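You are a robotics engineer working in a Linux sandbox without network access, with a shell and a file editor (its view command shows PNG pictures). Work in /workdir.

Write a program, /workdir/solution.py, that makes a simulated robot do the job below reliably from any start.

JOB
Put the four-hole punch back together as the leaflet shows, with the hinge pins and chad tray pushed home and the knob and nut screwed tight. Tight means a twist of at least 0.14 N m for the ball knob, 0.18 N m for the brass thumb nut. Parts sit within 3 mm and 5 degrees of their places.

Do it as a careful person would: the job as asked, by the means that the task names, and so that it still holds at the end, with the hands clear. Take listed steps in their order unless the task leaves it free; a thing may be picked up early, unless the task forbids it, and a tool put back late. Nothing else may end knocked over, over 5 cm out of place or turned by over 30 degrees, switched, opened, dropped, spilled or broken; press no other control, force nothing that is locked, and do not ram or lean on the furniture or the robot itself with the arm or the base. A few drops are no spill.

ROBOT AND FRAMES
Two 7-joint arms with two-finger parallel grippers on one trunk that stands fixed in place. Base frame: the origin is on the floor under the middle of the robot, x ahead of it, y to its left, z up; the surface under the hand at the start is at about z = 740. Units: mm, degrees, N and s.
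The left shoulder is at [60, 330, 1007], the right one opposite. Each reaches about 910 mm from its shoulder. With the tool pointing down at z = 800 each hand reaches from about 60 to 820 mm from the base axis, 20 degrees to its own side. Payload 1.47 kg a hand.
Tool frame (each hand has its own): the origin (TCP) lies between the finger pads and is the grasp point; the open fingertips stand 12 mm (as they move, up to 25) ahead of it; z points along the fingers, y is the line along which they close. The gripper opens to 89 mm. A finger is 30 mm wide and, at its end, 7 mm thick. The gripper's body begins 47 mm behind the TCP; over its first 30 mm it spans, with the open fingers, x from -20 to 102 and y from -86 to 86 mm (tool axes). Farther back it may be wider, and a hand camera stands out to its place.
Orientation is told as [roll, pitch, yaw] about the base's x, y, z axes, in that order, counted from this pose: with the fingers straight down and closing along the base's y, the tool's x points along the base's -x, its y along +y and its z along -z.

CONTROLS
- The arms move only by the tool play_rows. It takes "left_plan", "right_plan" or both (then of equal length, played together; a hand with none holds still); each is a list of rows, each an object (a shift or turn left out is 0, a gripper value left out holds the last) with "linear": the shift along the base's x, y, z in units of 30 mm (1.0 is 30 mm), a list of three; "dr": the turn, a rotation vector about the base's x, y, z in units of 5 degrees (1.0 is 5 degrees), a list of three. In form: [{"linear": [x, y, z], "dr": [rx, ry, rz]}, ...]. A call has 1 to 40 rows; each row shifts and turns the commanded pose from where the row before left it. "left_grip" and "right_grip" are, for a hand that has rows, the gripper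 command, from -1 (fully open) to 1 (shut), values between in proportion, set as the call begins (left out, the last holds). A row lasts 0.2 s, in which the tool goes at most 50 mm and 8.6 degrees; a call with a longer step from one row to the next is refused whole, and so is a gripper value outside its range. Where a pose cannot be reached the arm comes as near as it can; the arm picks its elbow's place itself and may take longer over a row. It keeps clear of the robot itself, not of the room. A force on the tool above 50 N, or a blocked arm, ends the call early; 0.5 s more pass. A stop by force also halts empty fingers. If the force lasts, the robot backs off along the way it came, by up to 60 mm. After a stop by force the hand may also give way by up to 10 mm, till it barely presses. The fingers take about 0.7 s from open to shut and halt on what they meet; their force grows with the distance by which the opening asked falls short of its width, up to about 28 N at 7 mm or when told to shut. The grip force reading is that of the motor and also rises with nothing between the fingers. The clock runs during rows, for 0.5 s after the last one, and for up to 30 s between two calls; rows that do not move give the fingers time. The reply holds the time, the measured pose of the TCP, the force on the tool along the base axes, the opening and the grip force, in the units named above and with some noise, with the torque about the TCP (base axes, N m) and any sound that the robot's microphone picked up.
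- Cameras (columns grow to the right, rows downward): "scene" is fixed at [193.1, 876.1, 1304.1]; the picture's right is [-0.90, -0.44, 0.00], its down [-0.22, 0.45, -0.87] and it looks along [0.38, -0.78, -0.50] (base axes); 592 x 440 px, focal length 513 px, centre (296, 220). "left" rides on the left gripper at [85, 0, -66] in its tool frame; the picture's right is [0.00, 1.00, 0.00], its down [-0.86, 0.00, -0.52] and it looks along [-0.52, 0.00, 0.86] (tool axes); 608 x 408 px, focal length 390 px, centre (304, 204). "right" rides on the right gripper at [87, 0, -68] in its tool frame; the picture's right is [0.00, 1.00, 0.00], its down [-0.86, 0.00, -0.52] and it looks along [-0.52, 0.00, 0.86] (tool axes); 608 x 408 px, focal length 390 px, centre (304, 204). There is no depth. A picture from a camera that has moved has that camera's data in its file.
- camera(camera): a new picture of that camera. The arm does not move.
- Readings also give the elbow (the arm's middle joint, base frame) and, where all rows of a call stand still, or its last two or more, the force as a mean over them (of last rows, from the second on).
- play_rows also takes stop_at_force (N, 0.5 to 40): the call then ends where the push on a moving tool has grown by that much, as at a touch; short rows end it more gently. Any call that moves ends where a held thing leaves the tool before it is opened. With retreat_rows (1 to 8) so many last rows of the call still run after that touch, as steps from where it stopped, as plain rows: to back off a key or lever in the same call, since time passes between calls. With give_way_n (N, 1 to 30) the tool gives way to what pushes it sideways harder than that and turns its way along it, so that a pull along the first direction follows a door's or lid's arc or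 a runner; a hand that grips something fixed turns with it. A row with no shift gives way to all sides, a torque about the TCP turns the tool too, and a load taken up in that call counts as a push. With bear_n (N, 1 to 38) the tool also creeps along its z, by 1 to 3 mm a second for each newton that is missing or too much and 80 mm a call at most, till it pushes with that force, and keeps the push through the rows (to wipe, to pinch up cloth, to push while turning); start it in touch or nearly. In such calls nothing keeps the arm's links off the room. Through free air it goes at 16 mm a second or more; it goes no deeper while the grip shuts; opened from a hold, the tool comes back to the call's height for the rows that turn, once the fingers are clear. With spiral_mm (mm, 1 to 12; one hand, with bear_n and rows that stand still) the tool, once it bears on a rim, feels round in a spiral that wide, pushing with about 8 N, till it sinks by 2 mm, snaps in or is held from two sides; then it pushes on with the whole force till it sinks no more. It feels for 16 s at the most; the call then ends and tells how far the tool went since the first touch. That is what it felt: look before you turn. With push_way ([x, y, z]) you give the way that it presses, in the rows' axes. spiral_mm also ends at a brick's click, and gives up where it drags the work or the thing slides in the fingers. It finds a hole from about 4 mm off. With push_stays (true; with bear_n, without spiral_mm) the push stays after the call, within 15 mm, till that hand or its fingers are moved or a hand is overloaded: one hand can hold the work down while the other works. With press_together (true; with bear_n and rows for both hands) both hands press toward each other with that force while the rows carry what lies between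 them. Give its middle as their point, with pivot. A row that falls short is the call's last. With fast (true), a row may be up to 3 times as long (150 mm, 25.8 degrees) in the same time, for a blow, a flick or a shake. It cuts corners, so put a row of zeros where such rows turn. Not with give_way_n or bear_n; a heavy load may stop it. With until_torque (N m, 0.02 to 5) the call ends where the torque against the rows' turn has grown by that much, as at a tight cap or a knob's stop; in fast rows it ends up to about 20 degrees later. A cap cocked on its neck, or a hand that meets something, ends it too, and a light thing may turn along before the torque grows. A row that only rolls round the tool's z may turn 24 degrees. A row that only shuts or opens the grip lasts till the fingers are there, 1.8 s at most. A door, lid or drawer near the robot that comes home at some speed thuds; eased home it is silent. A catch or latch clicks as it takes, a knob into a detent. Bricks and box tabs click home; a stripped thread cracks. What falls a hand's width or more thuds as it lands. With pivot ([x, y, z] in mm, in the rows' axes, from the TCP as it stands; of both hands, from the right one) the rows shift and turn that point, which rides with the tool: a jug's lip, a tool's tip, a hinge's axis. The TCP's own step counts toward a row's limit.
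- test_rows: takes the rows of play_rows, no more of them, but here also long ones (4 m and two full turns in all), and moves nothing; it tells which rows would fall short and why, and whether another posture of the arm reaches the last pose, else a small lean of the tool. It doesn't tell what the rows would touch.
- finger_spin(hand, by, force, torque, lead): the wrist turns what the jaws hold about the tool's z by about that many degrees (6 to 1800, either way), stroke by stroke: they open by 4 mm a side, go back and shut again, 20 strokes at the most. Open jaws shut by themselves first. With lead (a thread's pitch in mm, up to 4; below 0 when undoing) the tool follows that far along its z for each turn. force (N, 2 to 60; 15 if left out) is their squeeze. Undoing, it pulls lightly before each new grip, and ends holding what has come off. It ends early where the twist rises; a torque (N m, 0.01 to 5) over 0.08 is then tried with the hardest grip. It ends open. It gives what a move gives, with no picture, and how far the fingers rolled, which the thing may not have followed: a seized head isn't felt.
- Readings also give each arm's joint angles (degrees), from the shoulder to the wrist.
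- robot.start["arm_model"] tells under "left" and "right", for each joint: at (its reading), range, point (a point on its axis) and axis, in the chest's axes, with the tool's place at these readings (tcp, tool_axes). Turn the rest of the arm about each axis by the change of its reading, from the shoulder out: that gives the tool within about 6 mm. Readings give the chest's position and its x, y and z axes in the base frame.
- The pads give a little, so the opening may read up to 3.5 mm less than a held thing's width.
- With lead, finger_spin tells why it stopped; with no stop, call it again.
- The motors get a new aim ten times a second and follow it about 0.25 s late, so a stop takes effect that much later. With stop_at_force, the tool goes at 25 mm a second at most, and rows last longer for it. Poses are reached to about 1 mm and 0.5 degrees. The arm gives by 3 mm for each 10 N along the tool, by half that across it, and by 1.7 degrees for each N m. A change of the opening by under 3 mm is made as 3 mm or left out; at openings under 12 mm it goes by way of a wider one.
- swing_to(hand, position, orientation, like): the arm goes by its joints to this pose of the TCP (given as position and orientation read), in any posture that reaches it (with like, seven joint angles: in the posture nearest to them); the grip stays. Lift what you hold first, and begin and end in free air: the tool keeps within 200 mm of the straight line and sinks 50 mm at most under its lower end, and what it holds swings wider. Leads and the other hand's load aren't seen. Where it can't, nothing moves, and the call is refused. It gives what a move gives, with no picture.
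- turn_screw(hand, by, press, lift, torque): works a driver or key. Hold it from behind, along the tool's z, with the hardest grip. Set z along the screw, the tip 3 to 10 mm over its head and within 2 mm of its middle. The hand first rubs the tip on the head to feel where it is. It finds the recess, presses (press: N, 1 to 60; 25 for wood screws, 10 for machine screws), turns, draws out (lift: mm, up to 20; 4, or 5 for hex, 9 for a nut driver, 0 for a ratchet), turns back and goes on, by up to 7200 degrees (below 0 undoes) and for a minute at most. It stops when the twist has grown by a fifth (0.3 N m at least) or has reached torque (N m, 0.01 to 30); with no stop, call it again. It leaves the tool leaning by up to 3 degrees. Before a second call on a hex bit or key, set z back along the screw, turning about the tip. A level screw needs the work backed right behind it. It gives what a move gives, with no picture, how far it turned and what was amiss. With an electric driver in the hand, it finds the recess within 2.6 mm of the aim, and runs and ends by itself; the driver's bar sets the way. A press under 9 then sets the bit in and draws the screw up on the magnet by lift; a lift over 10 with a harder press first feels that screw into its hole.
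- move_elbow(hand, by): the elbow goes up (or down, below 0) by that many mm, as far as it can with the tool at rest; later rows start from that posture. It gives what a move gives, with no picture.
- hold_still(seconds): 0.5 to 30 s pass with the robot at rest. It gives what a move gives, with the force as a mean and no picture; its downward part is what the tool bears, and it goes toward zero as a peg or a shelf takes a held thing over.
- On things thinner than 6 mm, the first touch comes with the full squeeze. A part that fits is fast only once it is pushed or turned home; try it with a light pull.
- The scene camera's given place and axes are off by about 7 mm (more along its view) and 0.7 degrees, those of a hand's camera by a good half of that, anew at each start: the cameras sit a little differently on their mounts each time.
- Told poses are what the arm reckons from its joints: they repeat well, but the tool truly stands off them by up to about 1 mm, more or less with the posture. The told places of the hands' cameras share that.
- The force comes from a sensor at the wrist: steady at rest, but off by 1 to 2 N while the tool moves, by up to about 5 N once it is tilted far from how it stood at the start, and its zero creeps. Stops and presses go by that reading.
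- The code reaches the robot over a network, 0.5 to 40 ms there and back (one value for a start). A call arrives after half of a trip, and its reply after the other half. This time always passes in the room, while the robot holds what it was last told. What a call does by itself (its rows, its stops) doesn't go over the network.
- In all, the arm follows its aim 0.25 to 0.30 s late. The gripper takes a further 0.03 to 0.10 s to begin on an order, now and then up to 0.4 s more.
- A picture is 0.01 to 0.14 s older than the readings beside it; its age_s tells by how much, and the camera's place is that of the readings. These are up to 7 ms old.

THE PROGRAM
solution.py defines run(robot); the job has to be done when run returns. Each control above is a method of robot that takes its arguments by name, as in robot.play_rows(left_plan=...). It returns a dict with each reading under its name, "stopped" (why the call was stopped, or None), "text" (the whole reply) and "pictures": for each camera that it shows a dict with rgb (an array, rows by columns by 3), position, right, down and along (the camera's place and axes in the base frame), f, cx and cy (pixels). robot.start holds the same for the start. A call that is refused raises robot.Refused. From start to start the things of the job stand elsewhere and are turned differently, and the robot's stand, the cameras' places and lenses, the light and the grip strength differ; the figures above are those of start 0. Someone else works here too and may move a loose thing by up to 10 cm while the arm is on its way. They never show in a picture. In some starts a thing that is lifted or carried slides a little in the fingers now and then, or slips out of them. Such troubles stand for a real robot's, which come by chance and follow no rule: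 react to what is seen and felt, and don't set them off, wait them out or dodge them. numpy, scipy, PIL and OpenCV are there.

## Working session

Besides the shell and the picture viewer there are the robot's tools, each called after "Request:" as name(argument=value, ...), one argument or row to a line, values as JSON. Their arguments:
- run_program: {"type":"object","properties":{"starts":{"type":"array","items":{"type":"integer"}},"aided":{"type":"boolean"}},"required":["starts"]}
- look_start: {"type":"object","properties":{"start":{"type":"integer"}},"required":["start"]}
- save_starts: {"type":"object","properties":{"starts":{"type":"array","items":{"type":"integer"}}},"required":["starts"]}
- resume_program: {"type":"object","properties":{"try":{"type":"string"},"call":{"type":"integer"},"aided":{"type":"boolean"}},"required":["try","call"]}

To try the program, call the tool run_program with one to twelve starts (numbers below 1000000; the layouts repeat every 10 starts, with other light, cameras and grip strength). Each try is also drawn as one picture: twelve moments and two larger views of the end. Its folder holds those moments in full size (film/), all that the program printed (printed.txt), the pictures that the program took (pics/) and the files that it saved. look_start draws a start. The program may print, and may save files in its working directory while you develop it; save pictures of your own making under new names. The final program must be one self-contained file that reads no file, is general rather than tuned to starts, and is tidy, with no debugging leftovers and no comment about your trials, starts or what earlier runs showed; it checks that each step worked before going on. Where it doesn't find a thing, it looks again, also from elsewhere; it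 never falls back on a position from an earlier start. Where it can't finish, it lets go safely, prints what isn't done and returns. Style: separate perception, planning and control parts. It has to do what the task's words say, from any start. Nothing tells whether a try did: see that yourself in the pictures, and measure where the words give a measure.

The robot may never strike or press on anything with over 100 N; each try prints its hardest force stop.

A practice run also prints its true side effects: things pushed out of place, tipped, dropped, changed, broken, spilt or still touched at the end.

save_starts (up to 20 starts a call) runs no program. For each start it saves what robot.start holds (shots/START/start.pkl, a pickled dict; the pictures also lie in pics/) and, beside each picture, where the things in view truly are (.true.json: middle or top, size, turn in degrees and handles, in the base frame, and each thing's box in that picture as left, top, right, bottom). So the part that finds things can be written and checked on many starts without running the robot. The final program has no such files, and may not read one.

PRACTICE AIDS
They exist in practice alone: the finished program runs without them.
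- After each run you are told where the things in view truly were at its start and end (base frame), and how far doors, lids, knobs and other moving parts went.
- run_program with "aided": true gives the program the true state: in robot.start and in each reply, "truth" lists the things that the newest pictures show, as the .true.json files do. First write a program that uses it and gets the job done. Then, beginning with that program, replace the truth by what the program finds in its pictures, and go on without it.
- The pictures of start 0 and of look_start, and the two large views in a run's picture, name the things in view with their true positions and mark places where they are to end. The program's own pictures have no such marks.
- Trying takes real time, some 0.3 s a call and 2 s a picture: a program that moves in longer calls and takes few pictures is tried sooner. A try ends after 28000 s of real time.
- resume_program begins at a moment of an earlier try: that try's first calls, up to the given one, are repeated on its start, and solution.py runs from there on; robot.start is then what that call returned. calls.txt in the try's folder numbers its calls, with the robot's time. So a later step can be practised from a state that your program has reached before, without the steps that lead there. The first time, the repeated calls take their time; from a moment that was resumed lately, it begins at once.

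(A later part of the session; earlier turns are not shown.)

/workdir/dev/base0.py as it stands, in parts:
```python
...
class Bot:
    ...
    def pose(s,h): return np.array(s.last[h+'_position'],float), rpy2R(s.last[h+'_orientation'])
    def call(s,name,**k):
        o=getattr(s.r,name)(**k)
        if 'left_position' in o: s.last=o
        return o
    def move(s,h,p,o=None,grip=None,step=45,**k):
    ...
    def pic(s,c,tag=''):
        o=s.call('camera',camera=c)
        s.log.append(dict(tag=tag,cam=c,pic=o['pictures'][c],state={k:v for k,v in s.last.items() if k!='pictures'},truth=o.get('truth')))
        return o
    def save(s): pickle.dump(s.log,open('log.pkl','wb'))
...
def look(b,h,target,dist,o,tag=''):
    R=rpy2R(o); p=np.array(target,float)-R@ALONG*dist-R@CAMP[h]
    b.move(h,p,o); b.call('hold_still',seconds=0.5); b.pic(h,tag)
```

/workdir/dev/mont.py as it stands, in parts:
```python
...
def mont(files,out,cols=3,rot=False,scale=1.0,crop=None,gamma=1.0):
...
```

```bash
cd /workdir && cat dev/base0.py - > solution.py <<'EOF'
def run(robot):
    b=Bot(robot)
    b.move('left',[400,180,950],[0,0,0])
    # small moves
    for d in [0.3,0.3,-0.5,1,-2,0,0,5,-10,0.2]:
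        p0=b.pose('left')[0]
        o=b.call('play_rows',left_plan=[{'linear':[d/30,0,0]}])
        p1=b.pose('left')[0]
        o=b.call('hold_still',seconds=0.5)
        print('d',d,np.round(p1-p0,2),np.round(b.pose('left')[0]-p0,2),o['left_orientation'],o['t'])
    for i in range(3):
        b.move('left',[400,260,950],[0,0,20])
        for k in range(3): b.move('left',[400,180,950],[0,0,0])
    print(robot.test_rows(left_plan=[{'linear':[10,0,-3]},{'linear':[5,0,0]},{'dr':[0,0,-20]}]))
    print(robot.test_rows(left_plan=[{'linear':[1,0,-3]},{'dr':[0,0,20]},{'dr':[0,0,20]},{'dr':[0,0,20]},{'dr':[0,0,20]}]))
    print(robot.test_rows(left_plan=[{'linear':[1,0,-3]}]))
    b.move('right',[400,-150,1000],[0,0,45])
    look(b,'right',[400,180,1030],330,(0,-58.8,90))
    for g in (-1,0,0.5,1):
        o=b.call('play_rows',left_plan=[{}],left_grip=g); print(g,o['left_width'],o['left_finger_force'],o['t']); b.pic('right','g')
    b.move('left',[400,180,950],[0,0,90]); b.pic('right','g')
    look(b,'right',[400,180,980],200,(0,-58.8,90))
    for g in (0.7,0.4,0,-0.5,-1):
        o=b.call('play_rows',left_plan=[{}],left_grip=g); print(g,o['left_width'],o['left_finger_force'],o['t']); b.pic('right','g'); b.pic('left','own')
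    b.move('left',[400,180,950],[0,0,0]); b.pic('right','g')
    for g in (0.4,1):
        o=b.call('play_rows',left_plan=[{}],left_grip=g); print(g,o['left_width'],o['left_finger_force'],o['t']); b.pic('right','g')
    b.pic('left','own')
    b.save()
EOF
```

```text
(no output)
```

Request:
run_program(
  starts=[0],
  aided=true,
)

```text
start 0: the program ran to its end; ended at 56 s after 75 calls; force stops 0; side effects: none; picture: runs/005_start0/film.png
truly, at the start (base frame, mm): punch bed middle [619.0, 12.0, 792.0], turned -91.0 degrees; punch head middle [495.0, -112.0, 753.0], turned -136.0 degrees; return spring middle [655.0, 514.0, 751.0], turned 33.0 degrees; punch pin middle [853.0, 255.0, 764.0], turned -107.0 degrees; punch head middle [538.0, -408.0, 753.0], turned 96.0 degrees; return spring middle [612.0, 383.0, 751.0], turned 24.0 degrees; punch pin middle [760.0, 410.0, 764.0], turned 25.0 degrees; punch head middle [572.0, -241.0, 753.0], turned -97.0 degrees; return spring middle [427.0, 99.0, 751.0], turned -95.0 degrees; punch pin middle [611.0, 327.0, 764.0], turned 36.0 degrees; punch head middle [684.0, -309.0, 753.0], turned 123.0 degrees; return spring middle [714.0, 364.0, 751.0], turned 38.0 degrees; punch pin middle [705.0, 485.0, 764.0], turned 6.0 degrees; punch lever plate middle [456.0, 292.0, 751.0], turned -91.0 degrees; hinge pin middle [419.0, 51.0, 748.0], turned -37.0 degrees; hinge pin middle [359.0, -25.0, 748.0], turned -8.0 degrees
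truly, at the end (base frame, mm): punch bed middle [619.0, 12.0, 792.0], turned -91.0 degrees; punch head middle [495.0, -112.0, 753.0], turned -136.0 degrees; return spring middle [655.0, 514.0, 751.0], turned 33.0 degrees; punch pin middle [853.0, 255.0, 764.0], turned -107.0 degrees; return spring middle [612.0, 383.0, 751.0], turned 24.0 degrees; punch pin middle [760.0, 410.0, 764.0], turned 25.0 degrees; punch head middle [572.0, -241.0, 753.0], turned -97.0 degrees; return spring middle [427.0, 99.0, 751.0], turned -95.0 degrees; punch pin middle [611.0, 327.0, 764.0], turned 36.0 degrees; punch head middle [684.0, -309.0, 753.0], turned 123.0 degrees; return spring middle [714.0, 364.0, 751.0], turned 38.0 degrees; punch pin middle [705.0, 485.0, 764.0], turned 6.0 degrees; punch lever plate middle [456.0, 292.0, 751.0], turned -91.0 degrees; hinge pin middle [419.0, 51.0, 748.0], turned -37.0 degrees; hinge pin middle [359.0, -25.0, 748.0], turned -8.0 degrees; paper stop middle [524.0, 100.0, 747.0], turned -168.0 degrees
: 0, 'foot_top_z': [740.0, 788.0]}, {'name': 'punch head', 'centre': [538.0, -408.0, 753.0], 'size': [24.0, 51.0, 26.0], 'yaw': 96.0, 'tilt': 0, 'foot_top_z': [740.0, 766.0]}, {'name': 'return spring', 'centre': [612.0, 383.0, 751.0], 'size': [12.0, 11.0, 22.0], 'yaw': 24.0, 'tilt': 0, 'foot_top_z': [740.0, 762.0]}, {'name': 'punch pin', 'centre': [760.0, 410.0, 764.0], 'size': [14.0, 14.0, 48.0], 'yaw': 25.0, 'tilt': 0, 'foot_top_z': [740.0, 788.0]}, {'name': 'punch head', 'centre': [572.0, -241.0, 753.0], 'size': [24.0, 51.0, 26.0], 'yaw': -97.0, 'tilt': 0, 'foot_top_z': [740.0, 766.0]}, {'name': 'return spring', 'centre': [427.0, 99.0, 751.0], 'size': [12.0, 11.0, 22.0], 'yaw': -95.0, 'tilt': 0, 'foot_top_z': [740.0, 762.0]}, {'name': 'punch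 pin', 'centre': [611.0, 327.0, 764.0], 'size': [14.0, 14.0, 48.0], 'yaw': 36.0, 'tilt': 0, 'foot_top_z': [740.0, 788.0]}, {'name': 'punch head', 'centre': [684.0, -309.0, 753.0], 'size': [24.0, 51.0, 26.0], 'yaw': 123.0, 'tilt': 0, 'foot_top_z': [740.0, 766.0]}, {'name': 'return spring', 'centre': [714.0, 364.0, 751.0], 'size': [12.0, 11.0, 22.0], 'yaw': 38.0, 'tilt': 0, 'foot_top_z': [740.0, 762.0]}, {'name': 'punch pin', 'centre': [705.0, 485.0, 764.0], 'size': [14.0, 14.0, 48.0], 'yaw': 6.0, 'tilt': 0, 'foot_top_z': [740.0, 788.0]}, {'name': 'punch lever plate', 'centre': [456.0, 292.0, 751.0], 'size': [280.0, 136.0, 23.0], 'yaw': -91.0, 'tilt': 0, 'foot_top_z': [740.0, 763.0]}, {'name': 'hinge pin', 'centre': [419.0, 51.0, 748.0], 'size': [17.0, 17.0, 44.0], 'yaw': -37.0, 'tilt': 90, 'foot_top_z': [737.0, 759.0]}, {'name': 'hinge pin', 'centre': [359.0, -25.0, 748.0], 'size': [17.0, 17.0, 44.0], 'yaw': -8.0, 'tilt': 90, 'foot_top_z': [737.0, 759.0]}], 'pictures': {}}
move right [ 400 -150 1000] -> [400.4, -150.4, 999.5] [0.0, 0.2, 45.1] F [0.0, -0.2, 0.0] w 88.8 t 32.9 None []
move right [ 400.   -46.8 1069.4] -> [398.5, -66.0, 1056.6] [5.9, -47.2, 76.3] F [0.2, -0.2, -0.4] w 88.8 t 35.2 None []
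-1 88.8 0.1 37.0
0 44.8 0.1 38.3
0.5 21.9 0.2 39.5
1 0.0 22.5 40.5
move left [400 180 950] -> [400.3, 179.2, 950.3] [0.0, -0.1, 90.3] F [-0.2, 0.2, 0.0] w 0.0 t 43.5 None []
move right [ 400.    83.2 1019.3] -> [397.3, -36.1, 1051.4] [5.6, -49.1, 77.8] F [0.2, -0.1, -0.7] w 88.8 t 44.3 None []
0.7 12.7 0.1 46.3
0.4 26.7 0.1 47.4
0 44.8 0.1 48.4
-0.5 66.7 0.0 49.5
-1 88.8 0.1 50.5
move left [400 180 950] -> [400.2, 180.1, 950.3] [-0.1, 0.0, -0.3] F [-0.7, 0.4, -0.1] w 88.8 t 53.6 None []
0.4 26.7 0.0 54.8
1 0.0 23.0 55.8
```

```bash
cd /workdir; sed "s/'truth.*//" runs/005_start0/printed.txt | head -27 | cut -c1-900; python3 -c "
import json,pickle
for s in [0,10,20,30,40,8,18,28,38,2,12,22]:
    seen={}
    for c in ['scene','left','right']:
        for t in json.load(open(f'shots/{s}/pics/000_{c}.true.json'))['things']:
            seen[(t['name'],tuple(t['centre']))]=t
    st=pickle.load(open(f'shots/{s}/start.pkl','rb'))
    print(s, st['left_position'], st['pictures']['scene']['position'],st['pictures']['left']['f'],st['pictures']['right']['f'],st['pictures']['left']['position']-st['left_position'],st['pictures']['right']['position']-st['right_position'],[(t['centre'],t['tilt']) for k,t in sorted(seen.items()) if t['name'] in('punch pin',)][-1:])
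"
python3 dev/mont.py -r -s 0.6 -c 5 shots/{10,20,30,40,50,60,18,28,38,12,22,32,17,27,19,29,14,24,15,16}/pics/000_left.png
```

```text
move left [400 180 950] -> [400.2, 180.6, 950.0] [0.2, 0.1, 0.2] F [0.4, 0.4, 0.3] w 88.8 t 1.2 None []
d 0.3 [ 0.5 -1.   0. ] [ 0.5 -1.  -0.1] [0.0, 0.0, 0.2] 3.0
d 0.3 [0.  0.  0.1] [0.  0.  0.1] [0.0, 0.0, 0.2] 4.8
d -0.5 [0. 0. 0.] [0. 0. 0.] [0.0, 0.0, 0.2] 6.6
d 1 [0.8 0.4 0. ] [ 0.9  0.5 -0.1] [0.0, 0.0, 0.2] 8.4
d -2 [-2.5 -0.1 -0.2] [-2.4 -0.2  0. ] [0.0, 0.0, 0.2] 10.2
d 0 [0. 0. 0.] [0. 0. 0.] [0.0, 0.0, 0.2] 12.0
d 0 [0. 0. 0.] [0. 0. 0.] [0.0, 0.0, 0.2] 13.8
d 5 [ 4.8  0.  -0.1] [ 4.6  0.1 -0.1] [0.0, 0.0, 0.2] 15.6
d -10 [-9.4  0.3  0.1] [-9.3  0.1  0.1] [0.0, 0.0, 0.2] 17.4
d 0.2 [0. 0. 0.] [0. 0. 0.] [0.0, 0.0, 0.2] 19.2
move left [400 260 950] -> [399.1, 259.7, 949.8] [-0.3, 0.1, 19.7] F [-0.1, -0.1, -0.3] w 88.8 t 20.4 None []
move left [400 180 950] -> [400.7, 179.5, 950.2] [0.5, 0.0, -0.1] F [-0.3, -0.1, 0.0] w 88.8 t 21.5 None []
move left [400 180 950] -> [400.1, 180.4, 949.9] [-0.1, -0.3, 0.4] F [-0.2, 0.2, 0.0] w 88.8 t 22.3 None []
move left [400 180 950] -> [400.2, 180.5, 950.0] [-0.3, 0.2, -0.1] F [-0.1, 0.0, -0.1] w 88.8 t 23.1 None []
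move left [400 260 950] -> [399.5, 260.0, 950.4] [0.0, -0.2, 20.1] F [0.0, 0.3, -0.5] w 88.8 t 24.2 None []
move left [400 180 950] -> [400.7, 179.1, 949.7] [0.2, 0.1, -0.2] F [-0.7, 0.5, -0.6] w 88.8 t 25.4 None []
move left [400 180 950] -> [399.9, 180.4, 949.6] [0.0, 0.1, -0.2] F [-0.1, 0.3, 0.1] w 88.8 t 26.2 None []
move left [400 180 950] -> [399.9, 180.3, 950.9] [0.0, 0.1, 0.3] F [0.2, 0.4, 0.0] w 88.8 t 27.0 None []
move left [400 260 950] -> [399.1, 259.9, 949.4] [-0.3, 0.0, 19.8] F [-0.4, -0.1, 0.1] w 88.8 t 28.1 None []
move left [400 180 950] -> [400.5, 179.8, 950.2] [0.4, 0.1, 0.1] F [0.1, 0.1, -0.3] w 88.8 t 29.3 None []
move left [400 180 950] -> [400.2, 180.6, 949.9] [-0.2, -0.2, 0.2] F [0.2, 0.4, -0.2] w 88.8 t 30.1 None []
move left [400 180 950] -> [400.3, 179.5, 949.7] [-0.2, -0.2, -0.3] F [0.1, 0.4, -0.2] w 88.8 t 30.8 None []
{'stopped': None, 'text': 'left hand would fall short: row 2, 3 (row 2: the arm is stretched; short by 89.0 mm and 0.0 degrees; no clear posture reaches the last pose from here)', 'left hand would fall short': 'row 2, 3 (row 2: the arm is stretched; short by 89.0 mm and 0.0 degrees; no clear posture reaches the last pose from here)', 
{'stopped': None, 'text': 'left hand would fall short: row 5 (row 5: joint 7 at its end (1 is at the shoulder); short by 2.0 mm and 11.0 degrees; another posture of the arm reaches the last pose)', 'left hand would fall short': 'row 5 (row 5: joint 7 at its end (1 is at the shoulder); short by 2.0 mm and 11.0 degrees; another posture of the arm reaches the last pose)', 
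{'stopped': None, 'text': 'every row is in reach', 'every row is in reach': '', 
move right [ 400 -150 1000] -> [400.4, -150.4, 999.5] [0.0, 0.2, 45.1] F [0.0, -0.2, 0.0] w 88.8 t 32.9 None []
0 [393.2, 245.3, 1053.1] [ 193.1  876.1 1304.1] 389.9 389.9 [-85.4   0.3  64.7] [-86.4  -0.6  67.9] [([853.0, 255.0, 764.0], 0)]
10 [413.0, 209.9, 1027.9] [ 164.2  874.3 1288. ] 389.9 389.9 [-86.9   0.7  66.9] [-86.5  -0.1  68. ] [([853.0, 255.0, 770.0], 0)]
20 [467.2, 257.9, 1024.7] [  64.3  874.4 1122.9] 389.9 389.9 [-86.8   0.7  67. ] [-86.7  -0.5  67.9] [([854.0, 255.0, 773.0], 0)]
30 [420.5, 193.2, 1067.4] [  56.  1244.4 1221. ] 389.9 389.9 [-86.7   0.5  67. ] [-86.3  -0.3  68.1] [([853.0, 255.0, 761.0], 0)]
40 [437.2, 237.2, 1045.2] [ 303.4  947.  1201. ] 389.9 389.9 [-87.    0.7  66.9] [-86.2  -0.6  67.7] [([853.0, 255.0, 758.0], 0)]
8 [418.4, 331.7, 1036.7] [  89.6  886.2 1138. ] 389.9 389.9 [-86.9   0.5  66.4] [-86.3  -0.5  67.6] [([685.0, 272.0, 739.0], 84)]
18 [367.4, 281.9, 1076.0] [  -7.1  809.  1196.7] 389.9 389.9 [-87.    0.6  66.5] [-86.   -0.4  67.9] [([685.0, 272.0, 739.0], 84)]
28 [397.2, 237.9, 1082.5] [ -72.3  785.5 1126.5] 389.9 389.9 [-86.6   0.5  66.8] [-86.5  -0.4  67.8] [([685.0, 272.0, 749.0], 84)]
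38 [416.6, 349.0, 1029.7] [  186.4 -1144.4  1269.9] 389.9 389.9 [-86.7   0.2  67. ] [-86.4  -0.4  67.5] [([685.0, 272.0, 749.0], 84)]
2 [374.1, 532.8, 1092.9] [  75.5 1096.5 1189. ] 389.9 389.9 [-86.8   0.3  66.8] [-86.3  -0.6  67.8] [([655.0, 426.0, 758.0], 0)]
12 [397.1, 461.6, 1042.0] [-503.9 1134.2 1287.4] 389.9 389.9 [-86.7   0.5  66.8] [-86.7  -0.7  67.9] [([655.0, 426.0, 771.0], 0)]
22 [382.8, 473.8, 1099.4] [  43.9 1071.5 1245.3] 389.9 389.9 [-86.5   0.6  66.9] [-86.3  -0.4  67.8] [([655.0, 426.0, 772.0], 0)]
```

View /workdir/pics/m.png

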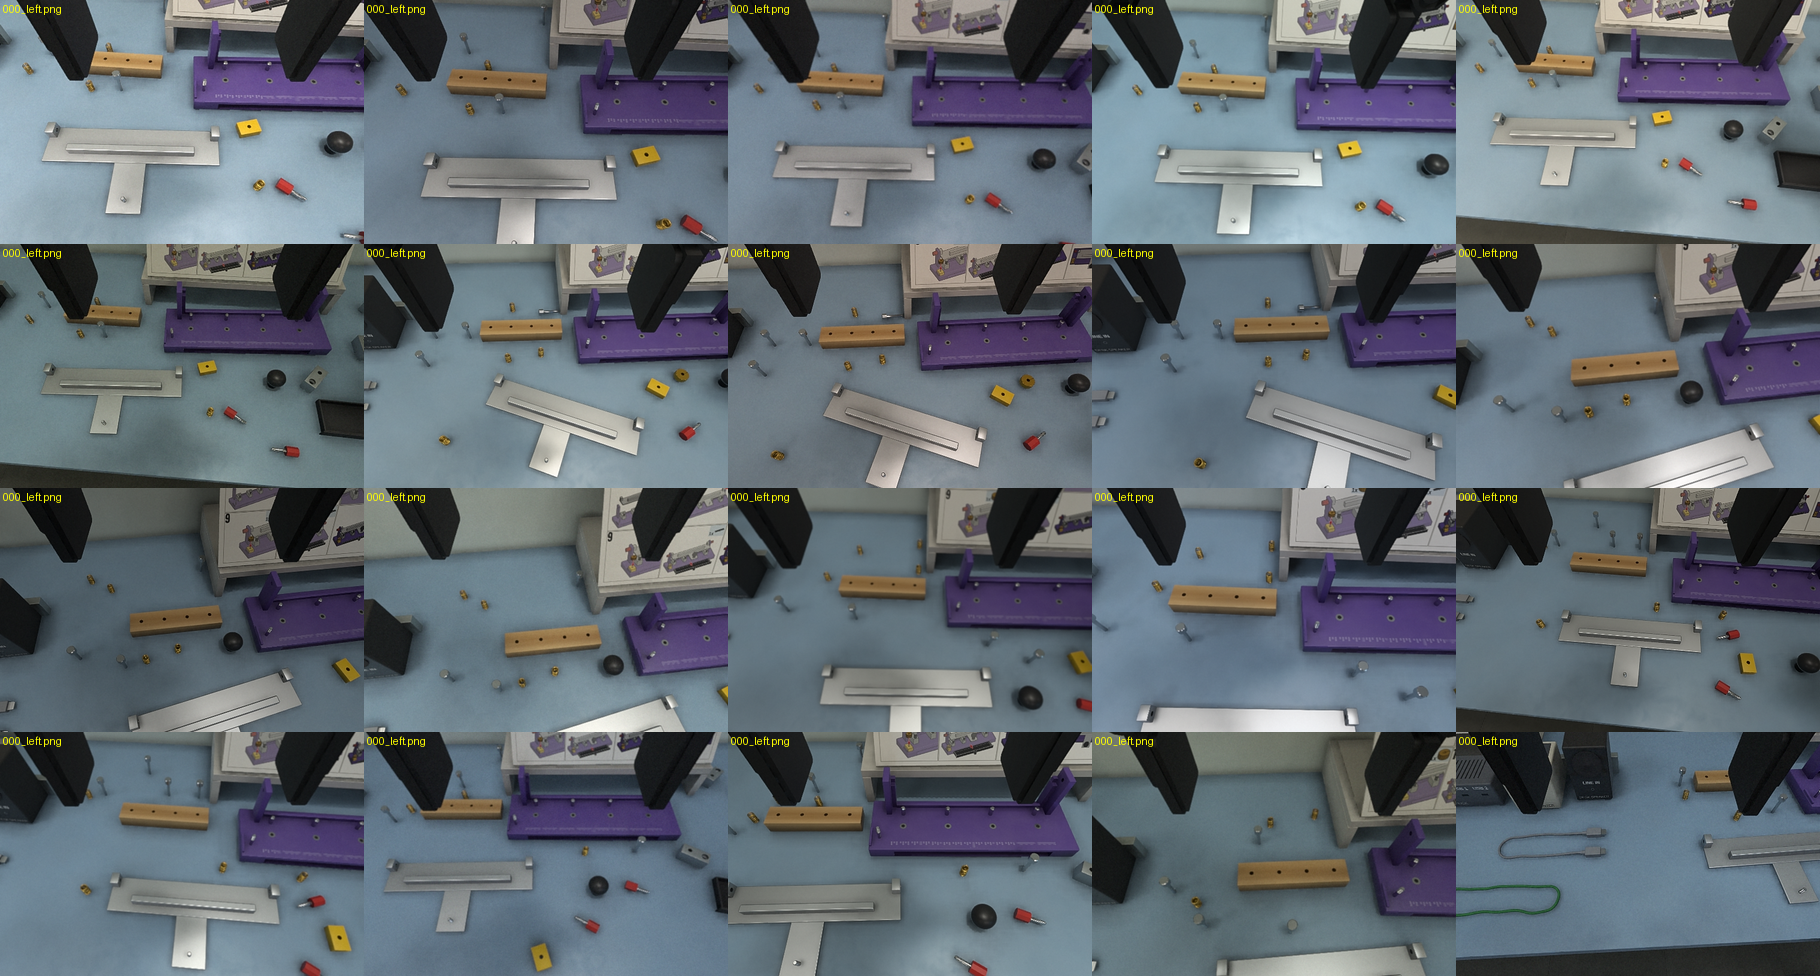

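```bash
cd /workdir; python3 -c "
import json,pickle
for s in [6,16,5,15,7,17,27,9,19,29,4,14,24]:
    st=pickle.load(open(f'shots/{s}/start.pkl','rb'))
    T=json.load(open(f'shots/{s}/pics/000_scene.true.json'))['things']
    print(s, st['left_position'], st['left_orientation'],st['right_position'],st['right_orientation'],[(t['centre'],t['yaw']) for t in T if t['name'] in('punch bed','punch lever plate')])
"
cat dev/base0.py - > solution.py <<'EOF'
def run(robot):
    b=Bot(robot)
    b.move('left',[500,250,900],[0,0,0])
    rng=np.random.default_rng(0); L=[]
    def go(tag,d,r,n=1,z=0,**k):
        p0=b.last['left_position']+b.last['left_orientation']; t0=b.last['t']
        row={'linear':list(np.array(d)/30/n)}
        if r is not None: row['dr']=list(np.array(r)/5/n)
        o=b.call('play_rows',left_plan=[row]*n+[{}]*z,**k)
        L.append((tag,list(d)+list(r if r is not None else [0,0,0]),p0,o['left_position']+o['left_orientation'],o['t']-t0))
    for mag in (0.2,0.4,0.7,1.5,5,20):
        for i in range(24):
            a=rng.uniform(0,6.28); go(('xy',mag),[mag*np.cos(a),mag*np.sin(a),0],None)
    for i in range(20): go(('z',5),[0,0,5*(-1)**i],None)
    for i in range(20): go(('zslow',5),[0,0,5*(-1)**i],None,n=5)
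    for i in range(20): go(('zstop',5),[0,0,5*(-1)**i],None,n=2,stop_at_force=5)
    for i in range(20): go(('zzero',5),[0,0,5*(-1)**i],None,z=3)
    for i in range(20): go(('rot',1),[0,0,0],rng.normal(size=3)*0.6)
    for i in range(20): go(('both',1),rng.normal(size=3),rng.normal(size=3)*0.2)
    for i in range(12): go(('acc',0.2),[0.2,0,0],None)
    pickle.dump(L,open('L.pkl','wb'))
EOF
cd runs/005_start0/pics; F=($(ls *right.png| tail -n +2)); L=($(ls *left.png| tail -n +2)); python3 /workdir/dev/mont.py -r -g 0.6 -c 3 ${F[0]} ${F[3]} ${F[4]} ${F[9]} ${L[0]} ${L[1]}
```

```text
6 [454.2, 403.4, 1049.5] [0.1, 0.0, 0.0] [461.9, -28.1, 1049.7] [0.0, 0.0, 0.1] [([549.0, 173.0, 798.0], -86.0), ([358.0, 422.0, 757.0], -85.0)]
16 [243.1, 686.7, 1039.2] [0.1, 0.0, 0.0] [494.3, -54.0, 1030.0] [0.0, 0.0, 0.0] [([549.0, 173.0, 791.0], -86.0), ([358.0, 422.0, 750.0], -85.0)]
5 [480.9, 445.2, 1067.8] [-0.2, 0.1, 0.2] [504.6, -4.1, 1063.6] [0.0, 0.0, 0.0] [([520.0, 134.0, 797.0], -91.0), ([345.0, 407.0, 756.0], -85.0)]
15 [451.4, 473.3, 1031.0] [0.0, 0.0, 0.0] [463.2, 10.6, 1023.1] [0.0, 0.0, -0.1] [([520.0, 134.0, 798.0], -91.0), ([345.0, 407.0, 757.0], -85.0)]
7 [451.7, 101.6, 1010.1] [0.0, 0.0, 0.0] [436.2, -245.7, 1021.5] [-0.1, -0.1, 0.0] [([551.0, -154.0, 784.0], -91.0), ([350.0, 102.0, 743.0], -91.0)]
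17 [378.6, 100.3, 1068.1] [-0.1, 0.0, 0.0] [404.0, -227.1, 1072.8] [-0.1, 0.0, -0.1] [([551.0, -154.0, 784.0], -91.0), ([350.0, 102.0, 743.0], -91.0)]
27 [457.5, 70.9, 1018.6] [0.0, 0.0, 0.0] [372.7, -274.1, 1088.9] [0.0, 0.0, 0.0] [([551.0, -154.0, 798.0], -91.0), ([350.0, 102.0, 757.0], -91.0)]
9 [467.7, 189.1, 985.1] [0.0, 0.0, 0.0] [444.6, -130.0, 993.2] [0.0, 0.0, 0.0] [([590.0, -96.0, 783.0], -95.0), ([440.0, 176.0, 742.0], -95.0)]
19 [359.7, 155.6, 1095.2] [0.1, 0.0, 0.1] [358.3, -157.4, 1092.0] [0.0, 0.0, 0.0] [([590.0, -96.0, 789.0], -95.0), ([440.0, 176.0, 748.0], -95.0)]
29 [423.4, 186.7, 1062.7] [-0.1, -0.1, 0.0] [428.1, -176.7, 1022.7] [0.0, 0.0, 0.0] [([590.0, -96.0, 801.0], -95.0), ([440.0, 176.0, 760.0], -95.0)]
4 [370.1, 127.6, 1096.5] [0.0, 0.0, 0.0] [431.8, -166.3, 1013.8] [0.0, 0.0, -0.1] [([615.0, 48.0, 801.0], -91.0), ([440.0, 311.0, 760.0], -89.0)]
14 [363.8, 144.6, 1087.2] [-0.1, 0.1, 0.1] [422.1, -189.3, 1059.4] [0.0, 0.0, -0.1] [([615.0, 48.0, 794.0], -91.0), ([440.0, 311.0, 753.0], -89.0)]
24 [434.6, 158.6, 1031.6] [0.1, 0.0, -0.2] [549.0, -313.0, 1021.2] [0.0, 0.0, -0.1] [([615.0, 48.0, 787.0], -91.0), ([440.0, 311.0, 746.0], -89.0)]
```

Request:
run_program(
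  starts=[0],
  aided=true,
)

```text
start 0: the program ran to its end; ended at 250 s after 277 calls; force stops 0; side effects: none; picture: runs/006_start0/film.png
truly, at the start (base frame, mm): punch bed middle [619.0, 12.0, 792.0], turned -91.0 degrees; punch head middle [495.0, -112.0, 753.0], turned -136.0 degrees; return spring middle [655.0, 514.0, 751.0], turned 33.0 degrees; punch pin middle [853.0, 255.0, 764.0], turned -107.0 degrees; punch head middle [538.0, -408.0, 753.0], turned 96.0 degrees; return spring middle [612.0, 383.0, 751.0], turned 24.0 degrees; punch pin middle [760.0, 410.0, 764.0], turned 25.0 degrees; punch head middle [572.0, -241.0, 753.0], turned -97.0 degrees; return spring middle [427.0, 99.0, 751.0], turned -95.0 degrees; punch pin middle [611.0, 327.0, 764.0], turned 36.0 degrees; punch head middle [684.0, -309.0, 753.0], turned 123.0 degrees; return spring middle [714.0, 364.0, 751.0], turned 38.0 degrees; punch pin middle [705.0, 485.0, 764.0], turned 6.0 degrees; punch lever plate middle [456.0, 292.0, 751.0], turned -91.0 degrees; hinge pin middle [419.0, 51.0, 748.0], turned -37.0 degrees; hinge pin middle [359.0, -25.0, 748.0], turned -8.0 degrees
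truly, at the end (base frame, mm): punch bed middle [619.0, 12.0, 792.0], turned -91.0 degrees; punch head middle [495.0, -112.0, 753.0], turned -136.0 degrees; return spring middle [655.0, 514.0, 751.0], turned 33.0 degrees; punch pin middle [853.0, 255.0, 764.0], turned -107.0 degrees; punch head middle [538.0, -408.0, 753.0], turned 96.0 degrees; return spring middle [612.0, 383.0, 751.0], turned 24.0 degrees; punch pin middle [760.0, 410.0, 764.0], turned 25.0 degrees; punch head middle [572.0, -241.0, 753.0], turned -97.0 degrees; return spring middle [427.0, 99.0, 751.0], turned -95.0 degrees; punch pin middle [611.0, 327.0, 764.0], turned 36.0 degrees; punch head middle [684.0, -309.0, 753.0], turned 123.0 degrees; return spring middle [714.0, 364.0, 751.0], turned 38.0 degrees; punch pin middle [705.0, 485.0, 764.0], turned 6.0 degrees; punch lever plate middle [456.0, 292.0, 751.0], turned -91.0 degrees; hinge pin middle [419.0, 51.0, 748.0], turned -37.0 degrees; hinge pin middle [359.0, -25.0, 748.0], turned -8.0 degrees
move left [500 250 900] -> [499.6, 249.8, 900.5] [0.1, 0.0, 0.2] F [-0.3, 0.4, 0.3] w 88.8 t 1.7 None []
```

View /workdir/pics/m.png

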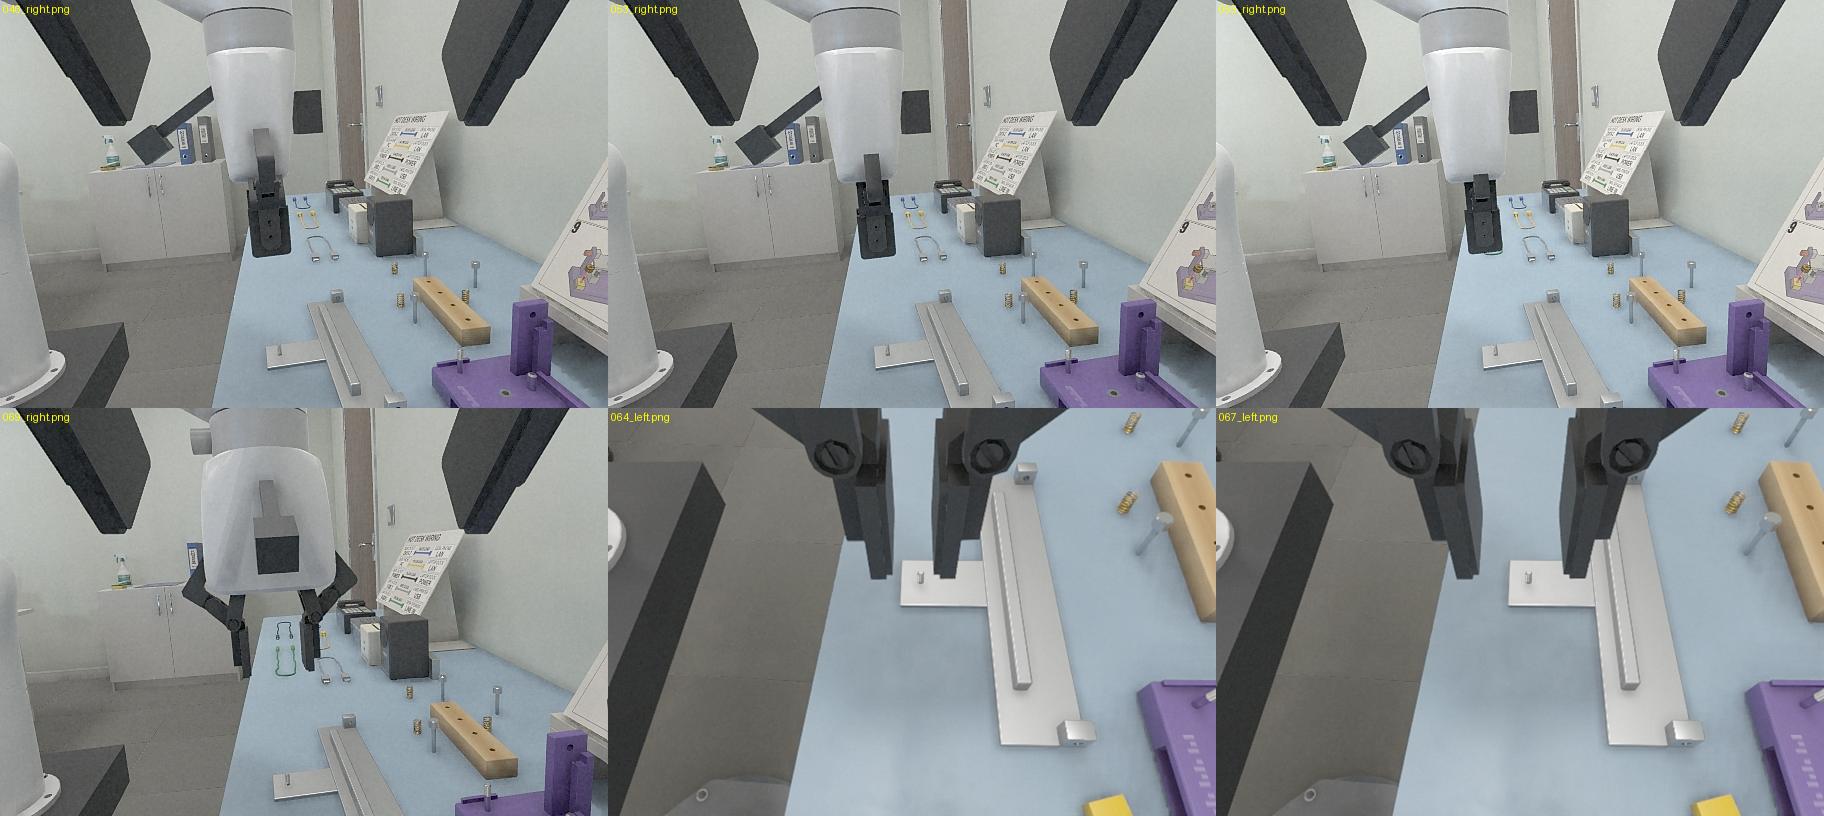

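```bash
cd /workdir; python3 -c "
import pickle,numpy as np
np.set_printoptions(precision=2,suppress=True,linewidth=150)
L=pickle.load(open('runs/006_start0/L.pkl','rb'))
cmd=np.array([500,250,900,0,0,0.]); from collections import defaultdict
D=defaultdict(list);C=defaultdict(list);T=defaultdict(list)
for tag,d,p0,p1,t in L:
    cmd=cmd+d
    D[tag].append(np.array(p1)-p0-d); C[tag].append(p1-cmd); T[tag].append(t)
for k in D: print(k,'rel',np.std(D[k],0),'cum',np.std(C[k],0),np.mean(C[k],0),round(np.mean(T[k]),2))
for k in [('xy',0.2),('xy',0.7),('z',5),('acc',0.2)]:
    print(k); print(np.hstack([np.array(C[k])[:12],np.array([np.array(l[3])-l[2] for l in L if l[0]==k])[:12,:3],np.array([l[1] for l in L if l[0]==k])[:12,:3]]))
"

```

```text
('xy', 0.2) rel [0.24 0.26 0.18 0.   0.02 0.  ] cum [0.22 0.24 0.   0.   0.   0.  ] [ 0.16 -0.39 -0.4   0.1  -0.1   0.2 ] 0.77
('xy', 0.4) rel [0.37 0.32 0.05 0.   0.   0.04] cum [0.32 0.28 0.08 0.   0.   0.03] [ 0.25 -0.75 -0.42  0.1  -0.1   0.19] 0.77
('xy', 0.7) rel [0.5  0.51 0.11 0.   0.   0.  ] cum [0.33 0.36 0.08 0.   0.   0.  ] [ 0.3  -0.72 -0.41  0.1  -0.1   0.2 ] 0.77
('xy', 1.5) rel [0.41 0.32 0.25 0.03 0.03 0.04] cum [0.27 0.28 0.37 0.02 0.02 0.04] [ 0.23 -0.57 -0.06  0.1  -0.1   0.18] 0.77
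('xy', 5) rel [0.45 0.31 0.25 0.03 0.04 0.07] cum [0.27 0.25 0.23 0.02 0.03 0.05] [ 0.01 -0.76 -0.14  0.1  -0.09  0.15] 0.77
('xy', 20) rel [0.36 0.51 0.29 0.08 0.1  0.08] cum [0.28 0.48 0.2  0.13 0.06 0.07] [-0.24 -0.78 -0.03 -0.11 -0.05  0.13] 0.9
('z', 5) rel [0.19 0.43 0.44 0.09 0.05 0.  ] cum [0.19 0.33 0.28 0.05 0.04 0.  ] [-0.24 -0.46  0.11 -0.24 -0.02  0.1 ] 0.77
('zslow', 5) rel [0.25 0.2  0.33 0.09 0.03 0.  ] cum [0.17 0.13 0.21 0.05 0.02 0.  ] [-0.31 -0.69  0.04 -0.24 -0.01  0.1 ] 1.57
('zstop', 5) rel [0.29 0.22 0.41 0.09 0.04 0.  ] cum [0.18 0.17 0.29 0.05 0.03 0.  ] [-0.24 -0.35  0.02 -0.25 -0.01  0.1 ] 0.97
('zzero', 5) rel [0.27 0.26 0.55 0.   0.   0.  ] cum [0.2  0.26 0.32 0.   0.   0.  ] [-0.22 -0.34  0.08 -0.2   0.    0.1 ] 1.37
('rot', 1) rel [0.27 0.22 0.1  0.16 0.24 0.18] cum [0.2  0.17 0.12 0.1  0.19 0.13] [-0.31 -0.64 -0.05  0.01 -0.09  0.02] 0.78
('both', 1) rel [0.46 0.38 0.42 0.12 0.16 0.2 ] cum [0.31 0.32 0.33 0.12 0.12 0.13] [-0.24 -0.63  0.1   0.06 -0.05 -0.02] 0.77
('acc', 0.2) rel [0.42 0.17 0.09 0.   0.   0.  ] cum [0.39 0.21 0.08 0.   0.   0.  ] [-0.33 -0.66  0.14  0.15 -0.16  0.02] 0.77
('xy', 0.2)
[[ 0.53 -0.15 -0.4   0.1  -0.1   0.2   0.8  -0.1  -0.9  -0.13 -0.15  0.  ]
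 [ 0.56 -0.45 -0.4   0.1  -0.1   0.2   0.   -0.1   0.   -0.02  0.2   0.  ]
 [ 0.36 -0.5  -0.4   0.1  -0.1   0.2   0.    0.    0.    0.19  0.05  0.  ]
 [ 0.16 -0.52 -0.4   0.1  -0.1   0.2   0.    0.    0.    0.2   0.02  0.  ]
 [ 0.09 -0.33 -0.4   0.1  -0.1   0.2   0.    0.    0.    0.08 -0.18  0.  ]
 [-0.08 -0.23 -0.4   0.1  -0.1   0.2   0.    0.    0.    0.17 -0.1   0.  ]
 [ 0.07 -0.01 -0.4   0.1  -0.1   0.2   0.    0.1   0.   -0.16 -0.12  0.  ]
 [ 0.1   0.09 -0.4   0.1  -0.1   0.2   0.   -0.1   0.   -0.03 -0.2   0.  ]
 [ 0.29  0.15 -0.4   0.1  -0.1   0.2   0.    0.    0.   -0.19 -0.05  0.  ]
 [ 0.61 -0.87 -0.4   0.1  -0.1   0.2   0.5  -1.1   0.    0.18 -0.08  0.  ]
 [ 0.53 -0.59 -0.4   0.1  -0.1   0.2   0.    0.1   0.    0.08 -0.18  0.  ]
 [ 0.33 -0.59 -0.4   0.1  -0.1   0.2   0.    0.    0.    0.2   0.    0.  ]]
('xy', 0.7)
[[ 0.   -1.24 -0.3   0.1  -0.1   0.2   0.    0.    0.    0.6   0.35  0.  ]
 [-0.34 -0.63 -0.3   0.1  -0.1   0.2   0.    0.    0.    0.35 -0.61  0.  ]
 [ 0.9  -0.35 -0.3   0.1  -0.1   0.2   1.4  -0.4   0.    0.16 -0.68  0.  ]
 [ 0.75 -1.05 -0.4   0.1  -0.1   0.2  -0.1   0.   -0.1   0.05  0.7   0.  ]
 [ 0.25 -0.56 -0.3   0.1  -0.1   0.2   0.    0.    0.1   0.5  -0.49  0.  ]
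 [ 0.4  -0.31 -0.5   0.1  -0.1   0.2   0.8   0.5  -0.2   0.65  0.25  0.  ]
 [ 0.76 -1.11 -0.4   0.1  -0.1   0.2   0.   -0.2   0.1  -0.36  0.6   0.  ]
 [-0.05 -0.77 -0.4   0.1  -0.1   0.2  -0.4   0.9   0.    0.41  0.57  0.  ]
 [ 0.62 -1.09 -0.4   0.1  -0.1   0.2   0.   -0.1   0.   -0.67  0.22  0.  ]
 [ 0.42 -0.42 -0.4   0.1  -0.1   0.2   0.    0.    0.    0.2  -0.67  0.  ]
 [ 0.33 -1.11 -0.4   0.1  -0.1   0.2   0.    0.    0.    0.09  0.69  0.  ]
 [ 0.37 -0.64 -0.6   0.1  -0.1   0.2   0.7   0.7  -0.2   0.66  0.22  0.  ]]
('z', 5)
[[-0.37 -0.51  0.   -0.2   0.    0.1   0.3  -0.1   5.    0.    0.    5.  ]
 [-0.07 -0.31 -0.3  -0.2   0.    0.1   0.3   0.2  -5.3   0.    0.   -5.  ]
 [ 0.13 -0.21 -0.1  -0.3   0.    0.1   0.2   0.1   5.2   0.    0.    5.  ]
 [-0.27 -0.11 -0.2  -0.2   0.    0.1  -0.4   0.1  -5.1   0.    0.   -5.  ]
 [-0.37 -1.11  0.8  -0.3   0.    0.1  -0.1  -1.    6.    0.    0.    5.  ]
 [-0.37  0.09 -0.2  -0.2   0.    0.1   0.    1.2  -6.    0.    0.   -5.  ]
 [-0.37 -0.21  0.1  -0.3   0.    0.1   0.   -0.3   5.3   0.    0.    5.  ]
 [-0.07 -0.31  0.1  -0.2   0.    0.1   0.3  -0.1  -5.    0.    0.   -5.  ]
 [-0.17 -0.31  0.1  -0.2   0.    0.1  -0.1   0.    5.    0.    0.    5.  ]
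 [-0.07 -0.31  0.1  -0.2   0.    0.1   0.1   0.   -5.    0.    0.   -5.  ]
 [ 0.03 -1.11  0.1  -0.2   0.    0.1   0.1  -0.8   5.    0.    0.    5.  ]
 [ 0.03 -1.01  0.7  -0.2   0.    0.1   0.    0.1  -4.4   0.    0.   -5.  ]]
('acc', 0.2)
[[-0.72 -0.45 -0.01  0.15 -0.16  0.02  0.1   0.1   0.    0.2   0.    0.  ]
 [ 0.48 -0.85  0.19  0.15 -0.16  0.02  1.4  -0.4   0.2   0.2   0.    0.  ]
 [ 0.18 -0.85  0.09  0.15 -0.16  0.02 -0.1   0.   -0.1   0.2   0.    0.  ]
 [-0.02 -0.95  0.09  0.15 -0.16  0.02  0.   -0.1   0.    0.2   0.    0.  ]
 [-0.22 -0.85  0.09  0.15 -0.16  0.02  0.    0.1   0.    0.2   0.    0.  ]
 [-0.42 -0.85  0.09  0.15 -0.16  0.02  0.    0.    0.    0.2   0.    0.  ]
 [-0.62 -0.85  0.09  0.15 -0.16  0.02  0.    0.    0.    0.2   0.    0.  ]
 [-0.12 -0.45  0.29  0.15 -0.16  0.02  0.7   0.4   0.2   0.2   0.    0.  ]
 [-0.32 -0.45  0.19  0.15 -0.16  0.02  0.    0.   -0.1   0.2   0.    0.  ]
 [-0.52 -0.45  0.19  0.15 -0.16  0.02  0.    0.    0.    0.2   0.    0.  ]
 [-0.72 -0.45  0.19  0.15 -0.16  0.02  0.    0.    0.    0.2   0.    0.  ]
 [-0.92 -0.45  0.19  0.15 -0.16  0.02  0.    0.    0.    0.2   0.    0.  ]]
```

```bash
cd /workdir
cat > dev/cal0.py <<'EOF'
import pickle,numpy as np,cv2
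from scipy.optimize import least_squares
from scipy.spatial.transform import Rotation as Rot
np.set_printoptions(precision=3,suppress=True,linewidth=160)
L=pickle.load(open('/workdir/runs/003_start0/log.pkl','rb'))
def proj(p,P,d=np.zeros(6),f=0,k=0):
    R=np.array([p['right'],p['down'],p['along']]).T; t=p['position']+R@d[:3]; R=R@Rot.from_rotvec(d[3:],degrees=True).as_matrix()
    c=(P-t)@R; u=c[:,:2]/c[:,2:]; u=u*(1+k*(u**2).sum(1,keepdims=True))
    return u*(p['f']+f)+[p['cx']-.5,p['cy']-.5]
def rings(x,y,z,a,s=80):
    a=np.radians(a); return np.array([[x-np.sin(a)*k*s,y+np.cos(a)*k*s,z] for k in(-1.5,-.5,.5,1.5)])
obs=[]
for i,l in enumerate(L):
    im=cv2.GaussianBlur(l['pic']['rgb'].astype(np.float32),(0,0),0.7); r,g,b=im.transpose(2,0,1)
    pur=((r+b)/2+2)/(g+2)
    n,lab,st,cen=cv2.connectedComponentsWithStats((pur<1.3).astype(np.uint8))
    for j,u in enumerate(proj(l['pic'],rings(613,12,762,-1))):
        d=np.linalg.norm(cen-u,axis=1); k=np.argmin(d)
        if d[k]<16 and 60<st[k,4]<900 and 15<u[0]<590 and 15<u[1]<390: obs.append((i,j,cen[k]))
print(len(obs))
def res(v,full):
    P=rings(*v[:5]); o=[]
    for i,j,u in obs:
        d=v[5:11] if L[i]['cam']=='right' else v[11:17]
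        o.append(proj(L[i]['pic'],P[j:j+1],d,v[17]*full,v[18]*full)[0]-u)
    return np.concatenate(o)
for full in(1,0):
    s=least_squares(res,np.r_[613,12,762,-1,80,np.zeros(14)],args=(full,),loss='soft_l1',f_scale=.5)
    print(s.x,np.median(abs(s.fun)),np.std(s.fun))
pickle.dump({'right':s.x[5:11],'left':s.x[11:17]},open('/workdir/dev/cal0.pkl','wb'))
r=s.fun.reshape(-1,2)
for i in sorted(set(o[0] for o in obs)): print(i,L[i]['cam'],np.round(np.array([r[k] for k,o in enumerate(obs) if o[0]==i]).ravel(),1))
EOF
python3 dev/cal0.py
```

```text
85
[613.587  13.041 766.085  -0.939  80.103  -1.704  -0.432   0.763  -0.024   0.074  -0.108  -2.778   1.663 -11.045  -0.268   0.485   0.347  -1.974  -0.001] 0.17245406923001383 0.4913651605206402
[613.601  13.051 766.054  -0.939  80.074  -1.721  -0.494  -0.438  -0.038   0.079  -0.108  -2.685   1.559 -12.687  -0.288   0.467   0.344   0.      0.   ] 0.16045340081694803 0.4960418624236979
0 right [ 0.2  0.3  0.2  0.2  0.3 -0.   0.1  0. ]
1 right [-0.3 -0.  -0.4 -0.1 -0.2 -0.1 -0.  -0.2]
2 right [-0.3 -0.4 -0.2 -0.1 -0.1 -0.2 -0.  -0.2]
3 right [-0.1  0.3 -0.1  0.1 -0.   0.  -0.  -0.1]
4 right [ 0.1 -0.1 -0.  -0.3 -0.  -0.5]
5 right [-0.1 -0. ]
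6 right [-0.1  0.3  0.3  0.3 -0.3 -0. ]
7 right [-0.2  0.1 -0.2  0.1 -0.1 -0. ]
8 right [ 0.1  0.1  0.4 -0.   0.5 -0.1]
9 right [-0.1 -0.  -0.  -0.2  0.2 -0.3]
10 right [-0.5  0.3 -0.2  0.3 -0.3  0.1]
11 right [-0.2  0.5 -0.4  0.3 -0.5  0.1 -0.4  0.1]
12 right [ 0.2  0.   0.1 -0.1  0.1 -0.  -0.1  0.1]
13 right [ 0.3 -0.1  0.3 -0. ]
14 right [-0.1 -0.   0.  -0.1]
15 right [ 0.1 -0.3  0.1 -0.5]
16 right [ 0.6 -0.1  0.4 -0.2  0.6 -0.3]
17 right [-0.   0.3]
18 right [ 0.1 -0.3]
19 right [0.1 0.3 0.5 0.4 0.4 0.4]
21 right [-0.  -0.1]
24 right [-0.4  0.   0.   0.1 -0.   0. ]
38 left [0.8 0.6]
45 left [ 2.  -0.   1.6  0.3]
46 left [-1.4 -0.3 -0.4 -0.4]
47 left [-0.3  2.2 -0.1  2.6]
48 left [-0.3  0.4 -0.1  0.6 -0.1  1.   0.1  1.2]
49 left [ 0.3 -0.7  0.  -0.5  0.1  0.1  0.   0.4]
50 left [ 0.1 -0.7 -0.1 -0.6 -0.1 -0.1 -0.2  0.3]
51 left [ 0.  -1.4  0.2 -1.4  0.1 -1.3 -0.3 -1.4]
52 left [-0.1  0. ]
```

```bash
cd /workdir; cat > dev/rect.py <<'EOF'
import pickle,numpy as np,cv2
from scipy.spatial.transform import Rotation as Rot
from PIL import Image
L=pickle.load(open('/workdir/runs/003_start0/log.pkl','rb')); CAL=pickle.load(open('/workdir/dev/cal0.pkl','rb'))
def proj(l,P):
    p=l['pic']; d=CAL[l['cam']]
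    R=np.array([p['right'],p['down'],p['along']]).T; t=p['position']+R@d[:3]; R=R@Rot.from_rotvec(d[3:],degrees=True).as_matrix()
    c=(P-t)@R; return c[...,:2]/c[...,2:]*p['f']+[p['cx']-.5,p['cy']-.5]
def rect(i,frame,axis,val,ra,rb,s,grid=10,gam=0.6):
    x,y,z,a=frame; Rz=Rot.from_euler('z',a,degrees=True).as_matrix()
    A,B=np.meshgrid(np.arange(ra[0],ra[1],1/s),np.arange(rb[1],rb[0],-1/s)); V=np.full_like(A,val)
    P=np.stack({'z':(A,B,V),'x':(V,A,B),'y':(A,V,B)}[axis],-1)@Rz.T+[x,y,z]
    u=proj(L[i],P).astype(np.float32); im=cv2.remap(L[i]['pic']['rgb'],u[...,0],u[...,1],cv2.INTER_CUBIC)
    im=(255*(im/255.)**gam).astype(np.uint8); ov=im.copy()
    for g in range(int(np.ceil(ra[0]/grid))*grid,int(ra[1]),grid):
        c=int(round((g-ra[0])*s)); cv2.line(ov,(c,0),(c,9999),(0,255,0),1)
    for g in range(int(np.ceil(rb[0]/grid))*grid,int(rb[1]),grid):
        c=int(round((rb[1]-g)*s)); cv2.line(ov,(0,c),(9999,c),(0,255,0),1)
    im=cv2.addWeighted(im,.72,ov,.28,0)
    for g in range(int(np.ceil(ra[0]/grid))*grid,int(ra[1]),grid): cv2.putText(im,str(g),(int((g-ra[0])*s)+1,10),0,.33,(255,255,0))
    for g in range(int(np.ceil(rb[0]/grid))*grid,int(rb[1]),grid): cv2.putText(im,str(g),(0,int((rb[1]-g)*s)-1),0,.33,(255,255,0))
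    cv2.putText(im,f'#{i} {axis}={val}',(30,im.shape[0]-5),0,.45,(255,255,255))
    return im
def show(ims,W=1800):
    x=y=h=0; M=np.zeros((3000,W,3),np.uint8)
    for im in ims:
        if x+im.shape[1]>W: x=0;y+=h+4;h=0
        M[y:y+im.shape[0],x:x+im.shape[1]]=im; x+=im.shape[1]+4; h=max(h,im.shape[0])
    Image.fromarray(M[:y+h]).save('/workdir/pics/m.png')
EOF
python3 -c "
import sys; sys.path.insert(0,'dev')
from rect import *
B=(613.6,13.05,740,-0.94)
show([rect(13,B,'z',26,(-60,70),(95,190),4.5),rect(18,B,'y',141,(-10,70),(15,115),4.5),rect(18,B,'y',134,(-10,70),(15,115),4.5),rect(8,B,'x',26,(-180,-100),(15,115),4.5),
rect(17,B,'x',-50,(90,190),(-10,45),5),rect(17,B,'x',-24,(130,190),(15,70),5),rect(8,B,'x',-50,(-190,-100),(-10,45),5),rect(7,B,'z',105,(10,70),(-170,-115),5),
rect(21,(572,-241,740,-7),'z',26,(-35,35),(-20,20),7),rect(23,(572,-241,740,-7),'y',12,(-35,35),(-5,35),7),rect(26,(359,-25,740,82),'z',8,(-30,30),(-20,20),7),rect(25,(497,-36,740,0),'x',0,(-25,25),(-10,50),6)])
"
```

```text
(no output)
```

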